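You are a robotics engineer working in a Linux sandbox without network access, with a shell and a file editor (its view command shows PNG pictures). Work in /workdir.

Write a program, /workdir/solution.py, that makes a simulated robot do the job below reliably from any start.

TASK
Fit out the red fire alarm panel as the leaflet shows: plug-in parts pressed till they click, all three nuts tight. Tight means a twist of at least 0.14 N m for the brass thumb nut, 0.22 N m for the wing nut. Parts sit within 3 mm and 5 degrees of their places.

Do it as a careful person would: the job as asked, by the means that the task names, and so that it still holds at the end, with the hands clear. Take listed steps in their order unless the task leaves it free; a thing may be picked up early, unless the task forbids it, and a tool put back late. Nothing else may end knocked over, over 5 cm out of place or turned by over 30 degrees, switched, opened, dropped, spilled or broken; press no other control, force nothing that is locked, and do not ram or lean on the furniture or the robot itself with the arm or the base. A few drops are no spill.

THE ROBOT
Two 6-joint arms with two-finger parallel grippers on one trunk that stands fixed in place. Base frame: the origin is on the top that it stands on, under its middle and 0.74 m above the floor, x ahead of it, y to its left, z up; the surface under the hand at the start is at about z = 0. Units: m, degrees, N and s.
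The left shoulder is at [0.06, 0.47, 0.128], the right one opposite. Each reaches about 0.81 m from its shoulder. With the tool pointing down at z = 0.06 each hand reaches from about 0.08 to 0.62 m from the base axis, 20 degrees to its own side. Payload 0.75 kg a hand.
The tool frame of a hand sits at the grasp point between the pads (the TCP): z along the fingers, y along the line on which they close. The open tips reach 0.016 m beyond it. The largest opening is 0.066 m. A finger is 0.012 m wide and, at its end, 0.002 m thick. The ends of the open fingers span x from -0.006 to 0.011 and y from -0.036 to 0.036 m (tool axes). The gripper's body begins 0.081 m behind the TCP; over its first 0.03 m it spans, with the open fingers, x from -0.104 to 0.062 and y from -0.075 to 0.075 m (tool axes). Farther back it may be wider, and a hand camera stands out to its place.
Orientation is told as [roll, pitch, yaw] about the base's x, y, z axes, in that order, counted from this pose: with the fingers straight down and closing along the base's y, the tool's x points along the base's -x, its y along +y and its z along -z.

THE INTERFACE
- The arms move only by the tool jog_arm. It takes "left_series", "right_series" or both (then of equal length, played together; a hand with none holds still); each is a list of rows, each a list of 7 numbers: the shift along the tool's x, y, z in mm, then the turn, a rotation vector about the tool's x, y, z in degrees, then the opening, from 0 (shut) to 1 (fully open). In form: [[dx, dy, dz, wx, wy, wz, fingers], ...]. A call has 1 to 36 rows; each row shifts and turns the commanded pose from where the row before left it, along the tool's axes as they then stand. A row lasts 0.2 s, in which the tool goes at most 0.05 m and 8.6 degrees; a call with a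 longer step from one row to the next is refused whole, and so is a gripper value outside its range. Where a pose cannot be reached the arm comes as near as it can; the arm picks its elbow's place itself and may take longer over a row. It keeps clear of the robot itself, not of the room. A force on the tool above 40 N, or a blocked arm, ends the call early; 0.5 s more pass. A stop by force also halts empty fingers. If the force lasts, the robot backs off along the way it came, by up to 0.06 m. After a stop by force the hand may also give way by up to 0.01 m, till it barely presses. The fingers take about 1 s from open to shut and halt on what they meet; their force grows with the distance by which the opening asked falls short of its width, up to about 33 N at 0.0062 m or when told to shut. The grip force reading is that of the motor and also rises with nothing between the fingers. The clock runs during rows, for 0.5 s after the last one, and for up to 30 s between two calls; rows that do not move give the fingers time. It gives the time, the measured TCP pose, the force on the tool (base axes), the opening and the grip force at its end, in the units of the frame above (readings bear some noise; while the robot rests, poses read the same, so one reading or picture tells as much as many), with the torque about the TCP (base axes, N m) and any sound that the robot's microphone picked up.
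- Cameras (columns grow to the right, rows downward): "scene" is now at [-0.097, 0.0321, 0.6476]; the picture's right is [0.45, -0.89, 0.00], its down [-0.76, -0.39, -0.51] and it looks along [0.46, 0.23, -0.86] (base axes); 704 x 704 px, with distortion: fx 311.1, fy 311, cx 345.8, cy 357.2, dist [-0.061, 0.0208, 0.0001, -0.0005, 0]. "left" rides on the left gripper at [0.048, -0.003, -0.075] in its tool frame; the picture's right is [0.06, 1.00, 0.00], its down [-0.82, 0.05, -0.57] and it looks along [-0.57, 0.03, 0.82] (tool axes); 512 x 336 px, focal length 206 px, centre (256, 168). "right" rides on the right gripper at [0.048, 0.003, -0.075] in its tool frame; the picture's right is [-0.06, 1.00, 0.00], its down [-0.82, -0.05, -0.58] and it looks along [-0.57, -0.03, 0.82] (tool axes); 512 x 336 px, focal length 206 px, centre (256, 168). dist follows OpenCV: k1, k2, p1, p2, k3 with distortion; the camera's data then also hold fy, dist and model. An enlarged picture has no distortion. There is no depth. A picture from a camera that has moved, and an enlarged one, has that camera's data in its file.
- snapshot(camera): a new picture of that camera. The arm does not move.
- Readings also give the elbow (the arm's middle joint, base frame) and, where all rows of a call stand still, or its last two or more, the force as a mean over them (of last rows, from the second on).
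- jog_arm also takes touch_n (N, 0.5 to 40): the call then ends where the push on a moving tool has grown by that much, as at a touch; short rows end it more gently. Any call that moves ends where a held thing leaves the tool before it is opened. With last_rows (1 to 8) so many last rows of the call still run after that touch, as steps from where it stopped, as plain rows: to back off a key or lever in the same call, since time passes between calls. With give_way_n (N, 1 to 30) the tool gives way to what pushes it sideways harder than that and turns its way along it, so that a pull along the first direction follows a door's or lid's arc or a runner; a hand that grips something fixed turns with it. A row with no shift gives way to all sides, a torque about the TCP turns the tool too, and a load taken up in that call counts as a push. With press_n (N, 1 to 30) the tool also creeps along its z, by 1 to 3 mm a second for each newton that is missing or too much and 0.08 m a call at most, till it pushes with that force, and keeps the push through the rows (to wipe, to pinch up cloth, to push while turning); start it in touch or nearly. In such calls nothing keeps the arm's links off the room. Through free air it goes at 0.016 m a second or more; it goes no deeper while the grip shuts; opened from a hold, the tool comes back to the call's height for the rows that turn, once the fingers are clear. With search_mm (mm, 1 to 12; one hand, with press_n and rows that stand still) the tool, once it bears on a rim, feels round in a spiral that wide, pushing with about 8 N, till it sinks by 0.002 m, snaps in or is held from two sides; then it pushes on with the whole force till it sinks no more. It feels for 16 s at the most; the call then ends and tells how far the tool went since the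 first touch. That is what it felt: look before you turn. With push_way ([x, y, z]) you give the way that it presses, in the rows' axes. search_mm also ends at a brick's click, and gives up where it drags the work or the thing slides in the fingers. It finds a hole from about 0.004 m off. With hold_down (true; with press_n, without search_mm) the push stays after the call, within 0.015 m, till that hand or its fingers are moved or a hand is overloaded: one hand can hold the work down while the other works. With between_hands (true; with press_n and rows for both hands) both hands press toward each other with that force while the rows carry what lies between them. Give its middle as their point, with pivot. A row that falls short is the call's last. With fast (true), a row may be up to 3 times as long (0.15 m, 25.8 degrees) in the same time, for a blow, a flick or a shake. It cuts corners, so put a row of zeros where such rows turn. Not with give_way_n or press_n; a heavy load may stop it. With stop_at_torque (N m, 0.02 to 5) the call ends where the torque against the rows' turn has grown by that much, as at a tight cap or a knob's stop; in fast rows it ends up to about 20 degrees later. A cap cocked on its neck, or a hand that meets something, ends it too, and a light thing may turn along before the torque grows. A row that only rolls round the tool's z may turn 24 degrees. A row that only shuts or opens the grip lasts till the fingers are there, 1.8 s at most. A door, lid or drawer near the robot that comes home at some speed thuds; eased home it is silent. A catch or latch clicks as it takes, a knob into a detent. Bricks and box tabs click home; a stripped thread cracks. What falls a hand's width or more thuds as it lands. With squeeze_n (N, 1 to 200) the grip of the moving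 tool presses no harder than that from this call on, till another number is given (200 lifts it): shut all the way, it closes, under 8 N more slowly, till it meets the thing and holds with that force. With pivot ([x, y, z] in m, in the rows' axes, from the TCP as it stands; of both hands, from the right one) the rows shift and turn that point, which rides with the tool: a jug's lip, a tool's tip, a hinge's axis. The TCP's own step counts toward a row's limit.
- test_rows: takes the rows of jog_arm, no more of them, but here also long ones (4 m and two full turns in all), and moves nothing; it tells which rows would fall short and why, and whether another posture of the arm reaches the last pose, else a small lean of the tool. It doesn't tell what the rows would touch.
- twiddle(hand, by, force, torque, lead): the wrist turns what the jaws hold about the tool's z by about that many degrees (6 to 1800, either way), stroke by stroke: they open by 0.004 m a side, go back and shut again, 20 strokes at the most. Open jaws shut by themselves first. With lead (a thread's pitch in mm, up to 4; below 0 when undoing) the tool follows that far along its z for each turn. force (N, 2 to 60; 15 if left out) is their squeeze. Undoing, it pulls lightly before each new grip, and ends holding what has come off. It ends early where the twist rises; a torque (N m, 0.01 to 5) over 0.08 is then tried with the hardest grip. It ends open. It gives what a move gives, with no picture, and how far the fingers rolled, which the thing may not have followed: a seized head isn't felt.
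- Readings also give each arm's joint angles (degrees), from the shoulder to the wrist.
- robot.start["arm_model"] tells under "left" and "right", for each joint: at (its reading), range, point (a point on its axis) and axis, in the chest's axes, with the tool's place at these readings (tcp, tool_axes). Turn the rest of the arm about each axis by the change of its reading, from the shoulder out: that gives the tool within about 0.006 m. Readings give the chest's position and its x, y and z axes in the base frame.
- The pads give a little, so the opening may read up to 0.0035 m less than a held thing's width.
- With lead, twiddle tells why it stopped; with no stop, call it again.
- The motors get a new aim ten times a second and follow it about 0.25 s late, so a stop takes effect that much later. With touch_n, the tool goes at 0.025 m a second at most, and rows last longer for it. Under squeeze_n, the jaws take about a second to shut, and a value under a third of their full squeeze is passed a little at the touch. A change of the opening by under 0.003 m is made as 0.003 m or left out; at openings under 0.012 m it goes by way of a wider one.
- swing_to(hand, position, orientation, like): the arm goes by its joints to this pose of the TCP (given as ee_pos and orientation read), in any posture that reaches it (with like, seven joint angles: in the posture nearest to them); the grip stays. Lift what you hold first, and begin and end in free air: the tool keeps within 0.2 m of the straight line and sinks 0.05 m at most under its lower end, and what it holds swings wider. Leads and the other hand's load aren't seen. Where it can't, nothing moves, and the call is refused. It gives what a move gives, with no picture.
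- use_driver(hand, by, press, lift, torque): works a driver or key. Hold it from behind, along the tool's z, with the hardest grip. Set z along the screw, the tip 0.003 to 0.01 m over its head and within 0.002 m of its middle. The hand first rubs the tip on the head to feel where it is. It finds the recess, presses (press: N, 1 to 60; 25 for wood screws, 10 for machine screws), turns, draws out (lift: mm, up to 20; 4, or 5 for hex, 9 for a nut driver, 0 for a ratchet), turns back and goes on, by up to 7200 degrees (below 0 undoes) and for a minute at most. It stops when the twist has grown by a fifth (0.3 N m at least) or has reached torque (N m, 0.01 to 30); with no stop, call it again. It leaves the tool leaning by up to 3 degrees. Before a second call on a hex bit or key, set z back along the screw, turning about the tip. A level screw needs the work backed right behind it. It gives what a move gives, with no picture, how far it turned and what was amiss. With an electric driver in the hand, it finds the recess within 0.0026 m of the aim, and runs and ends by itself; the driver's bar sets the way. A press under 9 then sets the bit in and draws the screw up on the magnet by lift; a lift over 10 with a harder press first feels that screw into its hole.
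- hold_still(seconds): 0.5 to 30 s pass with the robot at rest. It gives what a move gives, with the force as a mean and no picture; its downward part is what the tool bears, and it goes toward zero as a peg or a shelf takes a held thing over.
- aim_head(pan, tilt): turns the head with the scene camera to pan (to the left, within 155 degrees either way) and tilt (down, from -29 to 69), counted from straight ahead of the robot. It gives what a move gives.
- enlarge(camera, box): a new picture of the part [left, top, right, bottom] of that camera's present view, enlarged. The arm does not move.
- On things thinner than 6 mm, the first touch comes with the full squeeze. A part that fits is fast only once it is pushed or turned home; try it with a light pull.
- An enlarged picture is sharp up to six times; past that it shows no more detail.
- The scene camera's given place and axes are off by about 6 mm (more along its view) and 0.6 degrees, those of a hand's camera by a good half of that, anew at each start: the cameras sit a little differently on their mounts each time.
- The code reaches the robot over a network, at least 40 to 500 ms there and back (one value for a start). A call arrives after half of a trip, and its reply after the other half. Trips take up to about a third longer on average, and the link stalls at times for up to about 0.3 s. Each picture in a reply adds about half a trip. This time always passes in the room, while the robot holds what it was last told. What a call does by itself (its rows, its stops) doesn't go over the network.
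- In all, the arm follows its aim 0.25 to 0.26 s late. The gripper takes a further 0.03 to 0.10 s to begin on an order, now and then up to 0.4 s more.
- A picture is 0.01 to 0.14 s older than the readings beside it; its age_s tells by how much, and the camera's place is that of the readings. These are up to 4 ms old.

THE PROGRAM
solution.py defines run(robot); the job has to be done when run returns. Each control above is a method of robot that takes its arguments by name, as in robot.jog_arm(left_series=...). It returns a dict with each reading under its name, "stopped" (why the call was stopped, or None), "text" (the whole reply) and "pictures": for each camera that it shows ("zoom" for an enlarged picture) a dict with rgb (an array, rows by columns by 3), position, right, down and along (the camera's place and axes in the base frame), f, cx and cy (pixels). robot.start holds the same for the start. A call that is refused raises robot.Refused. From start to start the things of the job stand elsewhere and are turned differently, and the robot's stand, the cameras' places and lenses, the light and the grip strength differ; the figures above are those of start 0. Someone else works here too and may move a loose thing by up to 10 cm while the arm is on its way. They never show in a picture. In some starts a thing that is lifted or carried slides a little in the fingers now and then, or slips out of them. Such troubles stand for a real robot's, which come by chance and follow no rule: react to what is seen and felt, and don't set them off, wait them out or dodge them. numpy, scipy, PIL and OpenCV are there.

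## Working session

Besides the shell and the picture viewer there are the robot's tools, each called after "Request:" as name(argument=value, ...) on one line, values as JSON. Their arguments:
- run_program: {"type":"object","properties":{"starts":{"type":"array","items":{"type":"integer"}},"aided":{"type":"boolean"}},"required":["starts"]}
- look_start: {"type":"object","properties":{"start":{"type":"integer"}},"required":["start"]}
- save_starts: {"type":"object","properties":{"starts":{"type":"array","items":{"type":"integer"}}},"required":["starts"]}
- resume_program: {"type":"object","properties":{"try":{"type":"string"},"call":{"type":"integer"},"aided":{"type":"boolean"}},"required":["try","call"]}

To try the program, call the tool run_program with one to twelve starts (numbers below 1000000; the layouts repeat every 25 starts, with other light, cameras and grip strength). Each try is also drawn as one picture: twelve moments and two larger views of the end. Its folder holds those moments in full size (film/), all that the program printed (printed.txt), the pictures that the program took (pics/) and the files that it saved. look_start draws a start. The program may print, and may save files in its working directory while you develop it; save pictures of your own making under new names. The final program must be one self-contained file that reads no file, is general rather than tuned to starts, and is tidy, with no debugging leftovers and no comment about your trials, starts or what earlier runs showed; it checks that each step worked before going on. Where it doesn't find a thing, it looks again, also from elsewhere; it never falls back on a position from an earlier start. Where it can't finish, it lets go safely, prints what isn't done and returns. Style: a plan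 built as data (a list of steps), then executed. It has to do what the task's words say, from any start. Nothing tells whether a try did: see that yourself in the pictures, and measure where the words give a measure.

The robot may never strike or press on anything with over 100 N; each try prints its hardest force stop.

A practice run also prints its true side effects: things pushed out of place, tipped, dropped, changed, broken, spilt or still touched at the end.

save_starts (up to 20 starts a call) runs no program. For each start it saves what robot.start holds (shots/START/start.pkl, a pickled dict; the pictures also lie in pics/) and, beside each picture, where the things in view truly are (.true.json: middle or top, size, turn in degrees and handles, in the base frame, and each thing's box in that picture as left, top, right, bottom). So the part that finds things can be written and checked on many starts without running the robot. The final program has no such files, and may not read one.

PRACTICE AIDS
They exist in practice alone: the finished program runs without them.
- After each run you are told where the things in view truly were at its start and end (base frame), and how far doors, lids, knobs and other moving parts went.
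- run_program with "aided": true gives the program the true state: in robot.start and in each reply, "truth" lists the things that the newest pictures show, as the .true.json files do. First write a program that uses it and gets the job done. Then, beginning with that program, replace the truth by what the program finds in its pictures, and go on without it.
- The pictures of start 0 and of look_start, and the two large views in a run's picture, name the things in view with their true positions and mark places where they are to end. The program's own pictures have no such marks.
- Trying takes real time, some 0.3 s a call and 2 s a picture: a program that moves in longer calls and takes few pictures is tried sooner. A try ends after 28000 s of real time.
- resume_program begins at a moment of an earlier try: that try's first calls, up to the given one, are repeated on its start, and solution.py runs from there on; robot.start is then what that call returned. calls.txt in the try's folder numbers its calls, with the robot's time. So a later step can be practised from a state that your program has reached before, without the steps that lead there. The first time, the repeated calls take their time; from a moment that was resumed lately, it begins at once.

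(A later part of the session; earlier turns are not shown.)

```bash
cd /workdir && cat dev/replay.py dev/lib.py dev/show.py; cat src/c_models.py
```

```text
exec(open('/workdir/dev/show.py').read().split("if __name__")[0])
FITS=[];_refine=refine
def refine(*a,**k): FITS.append(_refine(*a,**k));return FITS[-1]
U=np.r_[[1000]*3,[1/DEG]*3]
class FakeArm:
    def __init__(s,p): s.p=p;s.side=p['side'];s.tool=p['tool'];s.opening=p['opening']
    def look(s,*a,**k): return view_of(s.p)
    def holds(s,*a): return True
def job_at(p,key='before'):
    J=Job.__new__(Job);J.things=[];A=FakeArm(p)
    for n,T,h,g,f in p[key]:
        t=Thing(KINDS[n]);t.T,t.holder,t.grasp,t.fitted=T,(A if h else None),g,f;t.width=(p['opening'] or 0)/MM+1;t.gripped=g;t.votes=np.zeros(4) if h or f else None;J.things.append(t)
    J.case,J.board=J.of_kind(CASE)[0],J.of_kind(BOARD)[0];FITS.clear();J.stale=False
    return J,A
def central(J,p):
    v=view_of(p);return min([t for t in placed(J.things) if not t.fitted and t.kind not in(MAT,REST)],key=lambda t:norm(v.pixels(t.middle)-v.centre))
def out(ims,n=2):
    ims=ims+[0*ims[0]]*(-len(ims)%n);cv2.imwrite('/workdir/tmp/a.jpg',np.vstack([np.hstack(ims[i:i+n]) for i in range(0,len(ims),n)])[...,::-1],[1,90])
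class PlanArm:
    def __init__(s,side,y): s.side=side;s.shunned=[];s.shoulder=shift(.06,y,.128);s.joints=joint_angles(s.shoulder,pose((.24,y*1.06,.3),TOOL_DOWN))
def plan_job(run,i):
    p=load(run)[i];J,_=job_at(p,'after' if 'after' in p else 'before');J.arms=[PlanArm('left',.47),PlanArm('right',-.47)];J.shunned=[]
    for t in J.things:
        t.examined=True
        if t.holder: t.holder=J.arms[t.holder.side=='right']
    return J
def desc(r): return f"{r.thing.kind.name} {r.arm.side[0]} {'askew ' if r.askew else ''}w={r.width} tilt={tilts(r.thing.T@inverse(r.grasp))/DEG:.0f} c={r.cost:.1f} "+('seat' if r.station is None else f'station zz={r.station[2,2]:.1f}')
import sys,glob,pickle,time,os
os.environ.setdefault('OMP_NUM_THREADS','1')
for _f in sorted(glob.glob(os.environ.get('SRC','/workdir/src')+'/*.py')): exec(compile(open(_f).read(),_f,'exec'))
sys.path.insert(0,'/workdir/dev')
from mont import mont
np.set_printoptions(precision=3,suppress=True,linewidth=200)
def load(run):
    L=pickle.load(open((glob.glob(f'/workdir/runs/{run}/log.pkl')+glob.glob(f'/workdir/runs/{run}*/log.pkl'))[0],'rb'))
    for p in L:
        if 'rgb' in p and np.ndim(p['rgb'])<3: p['rgb']=cv2.imdecode(p['rgb'],1)
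    return L
def draw(view,bodies,s=1,g=.7,crop=None):
    im=(255*(view.rgb/255.)**g).astype('u1');im=cv2.resize(im,None,fx=s,fy=s,interpolation=cv2.INTER_CUBIC);allp=[]
    for i,(shape,T) in enumerate(bodies):
        o=Outline(view,shape,T,[b for j,b in enumerate(bodies) if j!=i],most=3000)
        if not len(o.points): continue
        o.measure(3);a=o.agreement(np.zeros(len(o.points)));allp.append(o.pixels)
        for p,k in zip((o.pixels+.5)*s-.5,a): cv2.circle(im,(int(round(p[0]*16)),int(round(p[1]*16))),12,(0,255,0) if k>.35 else (255,0,255),-1,cv2.LINE_AA,4)
    if crop and allp:
        c=(allp[0].min(0)+allp[0].max(0))/2*s;im=cv2.getRectSubPix(im,(crop,crop) if np.isscalar(crop) else crop,(float(round(c[0]))+.5,float(round(c[1]))+.5))
    return im
def bundle(build,params,groups,free=None,spreads=(3,2,1.5,1,1,.8),spacing=2.,hold=2.,stiff=None):
    """groups: list of [views,T]; refines params (mm) and each T."""
    free=list(free or params);p0=dict(params)
    for spread in spreads:
        cache={}
        def get(key):
            if key not in cache:
                bd=(lambda p:build(p,key)) if key is not None else build
                shape=Shape(bd(params),spacing);D=[]
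                for k in free:
                    for e in (1e-4,-1e-4):
                        s2=Shape(bd({**params,k:params[k]+e}),spacing)
                        if len(s2.points)==len(shape.points): D.append((s2.points-shape.points)/e);break
                    else: D.append(0*shape.points)
                cache[key]=shape,np.stack(D,-1)
            return cache[key]
        data=[]
        for g in groups:
            d=[]
            for v in g[0]:
                shape,D=get(getattr(v,'key',None));o=Outline(v,shape,g[1],getattr(v,'others',()),most=1500)
                if len(o.points)<6: continue
                o.measure(int(2.5*spread+2));J=o.rates(g[1][:3,3])
                d.append((o,np.c_[J,np.einsum('ni,nik->nk',J[:,:3]@g[1][:3,:3],D[o.index])]))
            data.append(d)
        n=len(free);dp=np.zeros(n);steps=np.zeros((len(groups),6));K=doubt(.02,.1) if stiff is None else stiff
        for it in range(5):
            H=np.eye(n)/hold**2;b=-np.array([params[k]-p0[k] for k in free])/hold**2;keep=[]
            for d,st in zip(data,steps):
                A=np.zeros((6+n,6+n));c=np.zeros(6+n);A[:6,:6]=K
                for o,J in d:
                    off,w=o.match(J@np.r_[st,dp],spread);w=w/(.5+spread)**2;A+=(J.T*w)@J;c+=J.T@(w*off)
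                Ai=np.linalg.inv(A[:6,:6]);H+=A[6:,6:]-A[6:,:6]@Ai@A[:6,6:];b+=c[6:]-A[6:,:6]@Ai@c[:6];keep.append((Ai,A[:6,6:],c[:6]))
            dp=np.linalg.solve(H,b);steps=np.array([Ai@(c-B@dp) for Ai,B,c in keep])
        for k,d in zip(free,dp): params[k]+=d
        for g,st in zip(groups,steps): g[1]=nudged(g[1],st)
    sd=np.sqrt(np.diag(np.linalg.inv(H)))
    print(' '.join(f'{k}={params[k]:.2f}'+(f'({s:.2f})' if s>.08 else '') for k,s in zip(free,sd)))
    return params
def plot(series,title='',size=(300,220),lines=False):
    """series: list of (x,y); returns an RGB picture."""
    w,h=size;im=np.full((h,w,3),255,'u1');X=np.concatenate([s[0] for s in series]);Y=np.concatenate([s[1] for s in series])
    x0,x1,y0,y1=X.min(),X.max()+1e-9,Y.min(),Y.max()+1e-9
    f=lambda x,y:(int(40+(x-x0)/(x1-x0)*(w-48)),int(h-18-(y-y0)/(y1-y0)*(h-36)))
    if x0<0<x1: cv2.line(im,f(0,y0),f(0,y1),(200,200,200))
    if y0<0<y1: cv2.line(im,f(x0,0),f(x1,0),(200,200,200))
    for s,c in zip(series,[(200,0,0),(0,140,0),(0,0,220),(200,120,0),(150,0,150),(0,150,150)]*9):
        pts=[f(x,y) for x,y in zip(*s)]
        for p in pts: cv2.circle(im,p,2,c,-1)
        if lines: cv2.polylines(im,[np.array(pts)],False,c)
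    for t,p in((f'{y1:.2f}',(0,22)),(f'{y0:.2f}',(0,h-18)),(f'{x0:.2f}',(36,h-3)),(f'{x1:.2f}',(w-45,h-3)),(title,(70,11))): cv2.putText(im,t,p,0,.38,(0,0,0))
    return im
def view_of(p):
    v=View(dict(rgb=p['rgb'],f=p['f'],cx=p['cx'],cy=p['cy']),p['T']);v.reading=p['reading']
    if p.get('tool') is not None: v.screens=[(finger_screen(round(p['opening']/MM)),p['tool'])]
    return v
def gam(im,g=.7): return (255*(im/255.)**g).astype('u1')
def ortho(views,z=0.,res=.001,x=(-.1,.75),y=(-.8,.9)):
    X,Y=np.meshgrid(np.arange(x[1],x[0],-res),np.arange(y[1],y[0],-res),indexing='ij');P=np.stack([X,Y,0*X+z],-1)
    out=np.zeros((*X.shape,3),'u1');best=np.full(X.shape,-1.)
    for v in views:
        px=v.pixels(P);w=np.minimum(px,np.array([v.width,v.height])-1-px).min(-1);m=(w>best)&(w>0)&(v.depth(P)>.05)
        out[m]=v.sample(v.rgb,px)[m];best[m]=w[m]
    return out
"""show.py RUN idx [idx..] [RUN idx..]; idx suffix: b=before state, n=no overlay; -> tmp/a.jpg"""
exec(open('/workdir/dev/lib.py').read())
KINDS={k.name:k for k in list(globals().values()) if isinstance(k,Kind)}
def bodies(p,key):
    out=[]
    for n,T,h,g,f in p.get(key,p['before']):
        if h==p['side'] and h: out.append((KINDS[n].shape,p['tool']@g))
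        elif T is not None and not h and n not in('leaflet',): out.append((KINDS[n].shape,T))
    return out
def picture(p,mode=''):
    v=view_of(p);B=[] if 'n' in mode else [b for b in bodies(p,'before' if 'b' in mode else 'after') if v.inside(v.pixels(apply(b[1],b[0].points))).any()]
    im=draw(v,B,1);return cv2.resize(im,(512,336)) if im.shape[0]!=336 and 's' not in mode else im
if __name__=='__main__':
    ims=[]
    for a in sys.argv[1:]:
        if 'start' in a: L=load(a);continue
        i=int(a.rstrip('bns'));im=picture(L[i],a);cv2.putText(im,a+' '+L[i].get('tag',''),(4,14),0,.5,(255,255,0));ims.append(im)
    n=2 if len(ims)<5 else 3;ims+=[0*ims[0]]*(-len(ims)%n)
    cv2.imwrite('/workdir/tmp/a.jpg',np.vstack([np.hstack(ims[i:i+n]) for i in range(0,len(ims),n)])[...,::-1],[1,90])
# ---------------------------------------------------------------------------
# The things of the job. A part's origin is the middle of its underside as it sits in the panel.
# ---------------------------------------------------------------------------

RED, PINK, BLACK, SLATE = (150, 40, 38), (170, 85, 85), (24, 22, 24), (62, 62, 65)
WHITE, GREY, STEEL, BRASS = (215, 215, 215), (128, 132, 136), (110, 105, 105), (150, 115, 30)
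ORANGE, BLUE, YELLOW, GREEN = (205, 100, 30), (50, 100, 190), (200, 160, 30), (45, 115, 65)
UNLINED = dict(rims=(False, False), sides=False)
TOP_RIM = dict(rims=(False, True), sides=False)

STUDS = ((-114, 79), (74, 7))
PINS = ((-114, 3), (74, 71))
TALL_STUD = (-32, -62)

UPRIGHT, ON_SIDE = np.eye(4), turn(y=90 * DEG)
ON_FRONT, ON_WINGS, ON_HEAD = (turn(x=angle * DEG) for angle in (90, 119, 180))


def spans(rows):
    """Middles and half sizes of boxes given as (x from, x to, y from, y to, z from, z to) in millimetres."""
    ends = np.array(rows, float).reshape(-1, 3, 2) * MM
    return np.c_[ends.mean(2), np.abs(ends[..., 1] - ends[..., 0]) / 2]


def span(x, y, length, width, low, high):
    return x - length / 2, x + length / 2, y - width / 2, y + width / 2, low, high


class Kind:
    """What all things of one sort share.

    tint: brightness, red less green and green less blue, against the bench's, and how much the first may vary.
    hull: the boxes that it fills. turns: how many times it looks alike in a full turn about its z.
    rests: the ways it may lie, the usual one first. grips: (axis, width, spots) by which it may be held.
    marks: solids that tell the faces of a plain block apart. close: its solids for close views, if they differ."""

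    def __init__(self, name, solids, tint, hull=None, turns=1, rests=(UPRIGHT,), grips=(), marks=(), close=(), spacing=1.5, dye=None):
        self.name, self.tint, self.turns, self.rests, self.grips = name, np.array(tint), turns, rests, grips
        self.shape, self.marked = Shape(solids, spacing, dye), bool(marks)
        self.close = Shape([*(close or solids), *marks], spacing) if marks or close else self.shape
        self.middle, self.size = self.shape.middle, self.shape.size
        self.hull = np.r_[self.middle, self.size / 2][None] if hull is None else spans(hull)
        self.likenesses = np.array([turn(z=2 * math.pi * i / turns) for i in range(turns)])
        self.corners = np.vstack([solid.corners for solid in solids])

    def resting(self, axes, x, y, ground):
        """The pose with these axes whose middle is over a spot, and whose lowest corner is on the ground."""
        R = axes[:3, :3]
        return pose(np.r_[(x, y) - (R @ self.middle)[:2], ground - (self.corners @ R[2]).min()], R)


def finger_solids(opening, margin=0.0):
    solids = []
    for side in (-1, 1):
        def section(z, back, front, thick):
            inner = opening / 2 + 0.1 + (16 - z) * 0.095
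            corners = ((back - margin, -margin), (front + margin, -margin),
                       (front + margin, thick + margin), (back - margin, thick + margin))
            return [(x, side * (inner + y), z) for x, y in corners]
        tip, knee = section(16 + margin, -1, 9.1, 1.7), section(-34, -18.3, 19, 18.85)
        solids.append(Solid(tip, knee, BLACK, rims=(True, False), sides=(0, 2)))
        if margin:
            solids += [Solid(knee, section(-48, -22, 31, 22), BLACK),
                       Solid(section(-48, -22, 31, 22), section(-62, -24, 31, 22), BLACK)]
    return solids


@functools.lru_cache(maxsize=None)
def finger_screen(opening):
    return Shape(finger_solids(opening, 1.0), 50)


def stud_end(corners):
    """The part of the tall stud that stands out over the batteries."""
    return (rod(*TALL_STUD, 6, 68, 82.8, STEEL, corners=corners, rims=(False, False))
            + rod(*TALL_STUD, 6, 82.8, 84, STEEL, tip=4.1, corners=corners, sides=False))


def case_kind():
    rim, faint_rim = (collar(0, 0, 300, 220, 1, 29.8, 3, RED, bevel=1.2, sides=sides) for sides in ((1, 2), False))
    solids = box(0, 0, 296, 216, 0, 6, PINK, **UNLINED)
    hull = [span(0, 0, 300, 220, 0, 6), span(*TALL_STUD, 6, 6, 6, 84), span(113, -60, 27, 39.5, 6, 42),
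            *(span(x, 0, 3, 220, 0, 30) for x in (-148.5, 148.5)), *(span(0, y, 300, 3, 0, 30) for y in (-108.5, 108.5)),
            span(-32, -62, 213, 32, 6, 16), span(118, 52, 46, 88, 6, 16)]
    for x, y in itertools.product((-55, 15), (13, 73)):
        solids += rod(x, y, 8.2, 6, 16.2, (STEEL, WHITE), corners=16, **TOP_RIM)
    for places, top, tip, taper in ((STUDS, 27.1, 3.3, 1), (PINS, 24.3, 2.4, 4)):
        for x, y in places:
            solids += rod(x, y, 11.2, 6, 16.2, ((90, 25, 10), BRASS), corners=6, start=30 * DEG, **TOP_RIM)
            solids += rod(x, y, 4.8, 16.2, top - taper, STEEL, corners=12, rims=(False, False))
            solids += rod(x, y, 4.8, top - taper, top, (STEEL, WHITE), tip=tip, corners=12, **TOP_RIM)
            hull.append(span(x, y, 5, 5, 6, top))
    solids += rod(*TALL_STUD, 5.4, 6, 68, RED, corners=16, **UNLINED) + stud_end(10)
    for x in (-87, 23):
        solids += collar(x, -62, 102.9, 31.9, 6, 16, 2.8, (BLACK, SLATE))
    solids += collar(118, 52, 46.1, 88.1, 6, 15.9, 3.5, ((140, 65, 62), (170, 170, 170)), lead=1.7, sides=(1, 2))
    solids += box(113, -60, 27.2, 39.5, 6, 36.1, (BLACK, SLATE)) + collar(113, -60, 26.4, 38.8, 36.1, 42.1, 2, (BLACK, SLATE))
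    return Kind("case", rim + solids, (-0.35, 0.81, 0.04, 0.3), hull, close=faint_rim + solids, spacing=2.5)


def board_kind():
    solids = box(0, 0, 210, 99.8, 0, 2, ((40, 100, 55), (70, 125, 85)), sides=False)
    hull = [span(0, 0, 210, 100, 0, 2), span(0, 0, 30, 20, 2, 28), span(60, -32, 27, 27, 2, 7)]
    for x, y in STUDS + PINS:
        solids += rod(x + 20, y - 43, 6.4, 1.9, 2.02, (50, 50, 50), corners=12, **TOP_RIM)
    sockets = [(x, 36, 28.8, 17.8, 10, 2.15, colour, 0.9) for x, colour in zip((-57, -19, 19, 57), (ORANGE, BLUE, YELLOW, WHITE))]
    sockets += [(x, -8, 9.8, 49.8, 12, 2.7, WHITE, 1.45) for x in (-76, -42)]
    sockets += [(x, 2, 19.65, 24.65, 8, 2.1, ((45, 45, 47), (95, 95, 98)), 1) for x in (42, 74)]
    sockets += [(x, -36, 28.6, 14.6, 9, 2, (BLACK, SLATE), 1) for x in (-12, 24)]
    for x, y, length, width, top, wall, colour, lead in sockets:
        solids += collar(x, y, length, width, 2, top, wall, colour, lead)
        hull.append(span(x, y, length, width, 2, top))
    solids += ring(60, -32, 27, 2, 7.2, 2.2, WHITE, 1)
    for i in range(-3, 4):
        solids += box(i * 28 / 6, 0, 2, 20, 2, 28, ((15, 15, 15), (50, 50, 52)))
    solids += box(0, 0, 29.8, 19.8, 2, 5, (15, 15, 15), **UNLINED)
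    return Kind("circuit board", solids, (-0.5, -0.42, 0.27, 0.4), hull, spacing=2.0,
                grips=((0, 30, ((0, 0, 14),)), (1, 20, ((0, 0, 14),))))


def mat_kind():
    solids, hull = box(0, 0, 216, 268, 0, 6, (75, 78, 82), 1), [span(0, 0, 216, 268, 0, 6)]
    pockets = [(x, -99, 28.4, 17, 11) for x in (-78, -26, 26, 78)] + [(x, -41, 28.4, 14, 11) for x in (26, 78)]
    for x, y, length, width, top in pockets + [(x, 75, 8.6, 49.7, 15.7) for x in (-78, -26)]:
        solids += collar(x, y, length, width, 6, top, 1.5, (BLACK, SLATE))
        hull.append(span(x, y, length, width, 6, top))
    return Kind("mat", solids, (-0.44, -0.03, -0.05, 0.12), hull, spacing=4.0)


def rest_kind():
    sizes = ((0, 0, 220, 80, 0, 4), (-65, 0, 10, 79.6, 4, 14), (65, 0, 10, 79.6, 4, 14))
    return Kind("board rest", [box(*size, SLATE)[0] for size in sizes], (-0.55, -0.03, -0.04, 0.15),
                [span(*size) for size in sizes], 2, spacing=3.0)


def stand_hull(x, y, width):
    """Steps that cover a leaflet stand whose lower edge is at x, y; it leans back towards +y."""
    return [(x - width / 2, x + width / 2, y + 0.52 * low - 1, y + 200, low, high)
            for low, high in itertools.pairwise((*range(0, 120, 6), *range(120, 271, 15)))]


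def leaflet_kind():
    """The lower part of the sheet, with its two pictures of the finished panel."""
    def strip(x, width, sides):
        return Solid(oblong(x, 1.5, width, 3, 1), oblong(x, 55.5, width, 3, 101), (190, 190, 185), rims=(True, False), sides=sides)

    solids = [strip(0, 340, False), strip(-190, 40, (0,)), strip(190, 40, (1,))]
    for picture in (((73, 12), (166.5, 12), (166.5, 81), (73, 81)), ((-97, 31), (-4, 11.5), (14, 69.5), (-79, 88.5))):
        solids.append(Solid(*([(u, 0.475 * v + y, 0.88 * v + 1) for u, v in picture] for y in (1, -0.2)), (100, 30, 30), **TOP_RIM))
    return Kind("leaflet", solids, (0.25, 0.06, 0.08, 0.2), stand_hull(0, 0, 430), spacing=3.0)


def neighbour_kind():
    """The job next door, known by its green block: with it go a bin, a smoke alarm, a tray and a leaflet stand."""
    solids = box(0, 0, 98, 55, 0, 12, (160, 185, 135)) + box(0, 0, 60, 22, 11, 12.1, WHITE, **TOP_RIM)
    hull = [span(0, 0, 100, 58, 0, 13), span(12, -107, 66, 96, 0, 33), span(170, -59, 140, 140, 0, 62),
            span(95, -59, 30, 30, 0, 10), span(335, -77, 110, 110, 0, 25), *stand_hull(171, 112, 440)]
    return Kind("neighbour", solids, (0.25, -0.06, 0.24, 0.15), hull, spacing=3.0)


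def plug_kind(name, colour, tint):
    keyed = box(0, 0, 24, 13, 3, 21, colour, 0.8) + box(0, 1.22, 24, 10.55, 0, 4, colour, 0.5, rims=(True, False))
    marks = []
    for x in (-7.5, 0, 7.5):
        marks += rod(x, 0, 4.6, 20, 21.05, (150, 150, 150), corners=12, **TOP_RIM) + box(x, -6.05, 4.8, 1, 11.5, 17.2, (45, 40, 42))
    return Kind(name + " plug", box(0, 0, 24, 13, 0, 21, colour, 1), tint, rests=(ON_FRONT, UPRIGHT, ON_SIDE), marks=marks, close=keyed,
                grips=((0, 24, ((0, 0, 6), (0, 0, 10.5), (0, 0, 14))), (1, 13, ((0, 0, 7), (0, 0, 14))), (2, 21, ((0, 0, 10.5),))))


def thumb_nut_kind():
    solids = rod(0, 0, 19.9, 3.9, 14, BRASS) + rod(0, 0, 12, 0, 3.9, BRASS, corners=16)
    solids += rod(0, 0, 5.7, 13, 14.02, (40, 30, 10), corners=12, **TOP_RIM)
    solids += rod(0, 0, 7.6, -0.02, 1, (90, 65, 20), corners=12, rims=(True, False), sides=False)
    return Kind("thumb nut", solids, (-0.2, 0.21, 0.74, 0.6), turns=24, rests=(UPRIGHT, ON_FRONT, ON_HEAD),
                grips=((0, 20, ((0, 0, 9),)), (2, 14, ((0, 0, 7),))))


def wing_nut_kind():
    solids = rod(0, 0, 15.2, 0, 8.2, STEEL, corners=20) + rod(0, 0, 6.7, -0.02, 8.22, (40, 40, 40), corners=12, sides=False)
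    wing = ((5, 1), (9.8, 1), (18.1, 9), (17.3, 16.5), (15.6, 18.4), (9, 17.3), (5, 8.4))
    solids += [Solid(*([(side * x, y, z) for x, z in wing] for y in (-1.6, 1.6)), STEEL, 0.5) for side in (-1, 1)]
    hull = [span(0, 0, 15, 15, 0, 8), span(-12.8, 0, 9.6, 3, 3, 18), span(12.8, 0, 9.6, 3, 3, 18)]
    rests = (ON_FRONT, *(turn(y=a * DEG) @ ON_FRONT for a in (-17, 17)), ON_WINGS, UPRIGHT)
    return Kind("wing nut", solids, (-0.15, -0.03, -0.01, 0.5), hull, 2, rests, spacing=1.0,
                grips=((0, 35.5, ((0, 0, 12),)), (1, 15, ((0, 0, 6),))))


def display_kind():
    solids = box(0, 0, 48.2, 64, 8, 22, WHITE, 0.6) + box(0, 0, 43.3, 59.2, 21, 22.1, (45, 45, 47), **TOP_RIM)
    solids += box(0, 19.1, 37.1, 14.6, 21, 22.2, (130, 180, 125), **TOP_RIM) + box(0, -32, 40, 0.4, 12, 20, GREEN)
    for y, colour in ((2.4, (200, 55, 50)), (-8.9, YELLOW), (-20.2, (50, 170, 85))):
        solids += rod(-14.1, y, 7.4, 21, 22.2, colour, corners=10, **TOP_RIM)
    solids += box(0, 0, 22, 34, 0, 8, BLACK, **UNLINED)
    return Kind("display", solids, (-0.2, 0, 0.02, 0.7), [span(0, 0, 48, 64, 8, 22), span(0, 0, 22, 34, 0, 8)], spacing=2.0,
                rests=(UPRIGHT, ON_HEAD, ON_FRONT, ON_FRONT.T, ON_SIDE, ON_SIDE.T),
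                grips=((0, 48, [(0, y, 14) for y in (0, -18, 18)]), (1, 64, [(x, 0, 16) for x in (0, -15, 15)]),
                       (2, 14, [(x, y, 15) for x in (-17, 17) for y in (-24, 24)])))


def supply_kind():
    solids = box(0, 0, 37.8, 79.8, 0, 46.2, (130, 132, 132), 0.5)
    for i in range(-4, 5):
        solids += box(0, 7.5 * i, 26, 2.8, 45, 46.3, (50, 50, 50), **TOP_RIM)
    return Kind("power supply", solids, (-0.1, -0.03, 0, 0.5), turns=2, rests=(UPRIGHT, ON_SIDE, ON_FRONT, ON_HEAD), spacing=2.5,
                grips=((0, 38, ((0, 0, 29), (0, -20, 29), (0, 20, 29))), (2, 46, ((0, 0, 23),))))


def strap_kind():
    solids = box(0, 0, 140, 32.6, 9, 12, YELLOW, 0.4) + rod(0, 0, 7.4, 11, 12.05, (40, 35, 15), corners=12, **TOP_RIM)
    solids += box(0, -14.8, 140, 3, 0, 9, YELLOW, 0.4) + box(0, 14.8, 140, 3, 0, 9, YELLOW, 0.4)
    return Kind("strap", solids, (-0.04, 0.17, 0.94, 0.3), turns=2, rests=(UPRIGHT, ON_FRONT, ON_HEAD, ON_SIDE), spacing=2.0,
                grips=((1, 33, [(x, 0, 6) for x in (-55, -28, 0, 28, 55)]), (2, 12, [(x, 11, 6) for x in (-60, -30, 0, 30, 60)])))


CASE, BOARD, MAT, REST, LEAFLET, NEIGHBOUR = case_kind(), board_kind(), mat_kind(), rest_kind(), leaflet_kind(), neighbour_kind()
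STUD_END = Shape(stud_end(24), 1.2)
THUMB_NUT, WING_NUT, DISPLAY, SUPPLY, STRAP = thumb_nut_kind(), wing_nut_kind(), display_kind(), supply_kind(), strap_kind()
ORANGE_PLUG = plug_kind("orange", ORANGE, (-0.12, 0.58, 0.64, 0.3))
BLUE_PLUG = plug_kind("blue", BLUE, (-0.17, -0.38, -0.5, 0.3))
YELLOW_PLUG = plug_kind("yellow", YELLOW, (0.07, 0.18, 0.97, 0.25))
WHITE_PLUG = plug_kind("white", WHITE, (0.48, 0.03, 0.03, 0.15))
CARD_BLUE = (35, 70, 135)
CARD = Kind("card", box(0, 0, 4.3, 44, 0, 40, CARD_BLUE, 0.7) + box(0, 0, 6, 18, 19, 33, BLACK)
            + box(0, 0, 4.4, 38, 0.7, 7.6, (150, 120, 40)),
            (-0.6, -0.33, -0.42, 0.5), [span(0, 0, 4.2, 44, 0, 40)], 2, (UPRIGHT, ON_SIDE),
            ((0, 4, ((0, 0, 26), *((0, y, z) for y in (-15, 15) for z in (12, 31)))), (1, 44, ((0, 0, 18), (0, 0, 30)))), dye=CARD_BLUE)
RELAY = Kind("relay", box(0, 0, 15.3, 20, 0, 24, GREY, 0.8), (0.1, -0.03, -0.04, 0.18), None, 2, (ON_SIDE, ON_FRONT, UPRIGHT),
             ((1, 20, ((0, 0, 6), (0, 0, 12), (0, 0, 16))), (0, 15, ((0, 0, 7), (0, 0, 15))), (2, 24, ((0, 0, 12),))),
             box(0, 0, 8.1, 12.2, 23, 24.05, (200, 195, 180), **TOP_RIM))
FUSE = Kind("fuse", box(0, 0, 24, 10, 0, 20, (190, 45, 40), 0.8), (-0.27, 0.97, 0.05, 0.35), None, 2, (ON_FRONT, UPRIGHT, ON_SIDE),
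            ((0, 24, ((0, 0, 6), (0, 0, 10), (0, 0, 13.5))), (1, 10, ((0, 0, 7), (0, 0, 13.5))), (2, 20, ((0, 0, 10),))),
            box(0, 0, 16.4, 3.8, 19, 20.05, (170, 170, 170), **TOP_RIM))
BUZZER = Kind("buzzer", rod(0, 0, 22, 0, 16, (BLACK, SLATE), bevel=0.8) + rod(0, 0, 4.3, 15, 16.05, WHITE, corners=16, **TOP_RIM),
              (-0.67, 0, -0.03, 0.2), None, 24, (UPRIGHT, ON_FRONT), ((0, 22, ((0, 0, 10.5),)), (2, 16, ((0, 0, 8),))),
              rod(0, 0, 4.3, 15, 16.05, WHITE, corners=12, **TOP_RIM), rod(0, 0, 22, 0, 16, (BLACK, SLATE), bevel=0.8))
BATTERY = Kind("battery", box(0, 0, 96, 25, 0, 62, (45, 45, 50), 0.6), (-0.9, -0.03, -0.04, 0.3), None, 2, (UPRIGHT, ON_FRONT, ON_SIDE),
               ((1, 25, ((0, 0, 42), (-20, 0, 42), (20, 0, 42))), (2, 62, ((0, 0, 31),))),
               box(-18, -12.1, 48, 1, 41, 51, (45, 45, 51), **UNLINED), spacing=3.0)
```

```bash
cd /workdir && cat src/a_geometry.py; for s in 75 76 77 78 79 80 81 82 83 84 85 86; do echo == $s; awk '/^STEP 15/{f=1} /^STEP 19/{f=0} f' runs/025_start$s/trace.txt | grep "seated" | cut -c1-200; done
```

```text
import collections
import contextlib
import functools
import itertools
import math
import re

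import cv2
import numpy as np
from scipy.spatial.transform import Rotation

cv2.setNumThreads(1)

# ---------------------------------------------------------------------------
# Geometry. Poses are 4 x 4 matrices, lengths metres, angles radians.
# ---------------------------------------------------------------------------

MM = 0.001
DEG = math.pi / 180
UP = np.array([0.0, 0.0, 1.0])
TOOL_DOWN = np.diag([-1.0, 1.0, -1.0])


def unit(v):
    v = np.asarray(v, float)
    return v / (np.linalg.norm(v, axis=-1, keepdims=True) + 1e-12)


def norm(v):
    return float(np.linalg.norm(v))


def rotation(vector):
    return cv2.Rodrigues(np.asarray(vector, float))[0]


def rotation_vector(matrix):
    return Rotation.from_matrix(matrix[:3, :3]).as_rotvec()


def pose(position=(0, 0, 0), axes=None):
    T = np.eye(4)
    T[:3, 3] = position
    if axes is not None:
        T[:3, :3] = axes[:3, :3]
    return T


def shift(x=0.0, y=0.0, z=0.0):
    return pose((x, y, z))


def turn(x=0.0, y=0.0, z=0.0):
    return pose(axes=rotation((x, y, z)))


def inverse(T):
    return np.linalg.inv(T)


def raised(tools, rise):
    """Poses of the tool, moved up by so much within the plane of its pads."""
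    way, result = UP - tools[..., 2:3, 1] * tools[..., :3, 1], tools.copy()
    result[..., :3, 3] += rise * way / np.maximum(way[..., 2:], 0.3)
    return result


def apply(T, points):
    return np.asarray(points) @ T[:3, :3].T + T[:3, 3]


def nudged(T, step, about=None):
    """T shifted by step[:3] and turned by step[3:] about a point, all in base axes."""
    about = T[:3, 3] if about is None else about
    R = rotation(step[3:])
    return pose(about + R @ (T[:3, 3] - about) + step[:3], R @ T[:3, :3])


def difference(A, B):
    """The step that takes pose B to pose A."""
    return np.r_[A[:3, 3] - B[:3, 3], rotation_vector(A[:3, :3] @ B[:3, :3].T)]


def heading(T):
    return math.atan2(T[1, 0], T[0, 0])


def lean(T):
    """The angle between a pose's z and the vertical."""
    return math.acos(np.clip(T[2, 2], -1, 1))


def upright(T, z=None):
    """A pose with the same place and heading that does not lean."""
    return pose((*T[:2, 3], T[2, 3] if z is None else z)) @ turn(z=heading(T))


def levelled(T):
    """A pose turned the least that makes one of its axes upright."""
    axis = T[:3, np.abs(T[2, :3]).argmax()]
    tip = np.cross(axis * np.sign(axis[2]), UP)
    return nudged(T, np.r_[0, 0, 0, unit(tip) * math.asin(min(norm(tip), 1))])


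def lever(arm):
    """Turns a step about one point into the step that it gives to another, so far away."""
    return np.block([[np.eye(3), np.cross(arm, np.eye(3))], [np.zeros((3, 3)), np.eye(3)]])


== 75
  seated #240 [0.91] [0.3 0.4 0.3] 0.1 lean [0.9]
  seated #249 [0.71] [-0.2  0.8  0.5] 0.1 lean [0.9]
  seated #258 [0.76] [-0.1 -0.1  0.9] -0.1 lean [0.5]
  seated #275 [0.81] [0.2 0.9 1.3] -0.1 lean [0.1]
== 76
  seated #237 [0.89] [ 0.3  0.3 -0.5] 0.3 lean [0.2]
  seated #246 [0.73] [-0.1  0.4 -0.2] 0.1 lean [0.4]
  seated #255 [0.69] [0.2 0.  0. ] 0.3 lean [0.7]
  seated #265 [0.83] [-0.4 -1.   1.3] 0.0 lean [0.8]
== 77
  seated #264 [0.86] [-0.5 -0.3 -0.8] -0.2 lean [0.6]
  seated #273 [0.69] [-0.1  0.4  0. ] -0.5 lean [0.9]
  seated #283 [0.69] [-0.1  1.9  1.7] 0.4 lean [1.1]
  seated #293 [0.83] [-0.5  1.   1. ] 0.1 lean [0.4]
== 78
  seated #234 [0.91] [-0.7  0.4 -0.8] 0.0 lean [0.5]
  seated #243 [0.82] [ 0.2  0.1 -0.7] -0.3 lean [0.9]
  seated #252 [0.67] [-0.2 -1.5  0.5] 0.2 lean [0.6]
  seated #262 [0.81] [0.2 0.7 0.9] -0.3 lean [0.5]
== 79
  seated #241 [0.92] [-0.2 -0.4 -0.3] 0.2 lean [0.6]
  seated #250 [0.75] [-0.1  0.3 -0.2] -0.1 lean [1.0]
  seated #353 [0.74] [ 0.  -0.4  1.3] 0.1 lean [0.3]
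== 80
  seated #270 [0.89] [ 0.  -0.  -0.2] 0.1 lean [0.3]
  seated #279 [0.74] [-0.1  0.1  0.8] -0.1 lean [1.6]
  seated #288 [0.66] [-0.3 -2.6  1.1] 0.0 lean [2.4]
  seated #298 [0.82] [-0.7 -0.8  1.4] -0.3 lean [0.7]
== 81
  seated #257 [0.88] [ 0.3 -0.4  0.5] -0.2 lean [0.5]
  seated #266 [0.78] [-0.1  0.5 -0.5] 0.1 lean [0.9]
  seated #362 [0.82] [-0.5  1.   1.3] -0.0 lean [0.5]
== 82
  seated #280 [0.88] [0.1 0.4 0.3] -0.0 lean [0.7]
  seated #289 [0.75] [-0.1  0.2 -0.4] 0.3 lean [0.6]
  seated #298 [0.69] [-0.1 -0.1 -0.4] -0.1 lean [0.3]
  seated #308 [0.85] [-0.8 -0.2  1.7] -0.2 lean [0.2]
== 83
  seated #237 [0.87] [ 0.9 -0.3  0.3] 0.2 lean [0.3]
  seated #246 [0.8] [-0.2 -0.1 -0.3] -0.1 lean [0.4]
  seated #252 [0.65] [0.2 1.6 1.6] 0.7 lean [1.3]
  seated #262 [0.79] [-0.9  0.6  1.1] 0.0 lean [1.0]
== 84
  seated #250 [0.86] [-0.2  0.6 -0.3] 0.1 lean [0.6]
  seated #259 [0.75] [-0.2  0.3 -0.4] -0.1 lean [0.7]
  seated #268 [0.73] [-0.3  0.5 -0.1] -0.2 lean [1.3]
  seated #278 [0.81] [-0.4  0.4  1.9] 0.2 lean [1.2]
== 85
  seated #236 [0.92] [-0.  -0.4 -0.3] 0.2 lean [0.7]
  seated #245 [0.8] [-0.   0.5 -0.4] -0.1 lean [0.1]
  seated #254 [0.78] [ 0.  -0.6 -0.4] -0.4 lean [0.2]
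  seated #264 [0.82] [ 0.5 -0.2  1.4] -0.0 lean [0.2]
== 86
  seated #242 [0.79] [-0.5 -0.4 -0.5] 0.0 lean [0.6]
  seated #251 [0.8] [-0.2  0.3  0.6] 0.0 lean [1.1]
  seated #260 [0.75] [0.1 0.1 0.3] 0.3 lean [0.8]
  seated #270 [0.8] [-0.4 -0.4  1.5] 0.2 lean [0.4]
```

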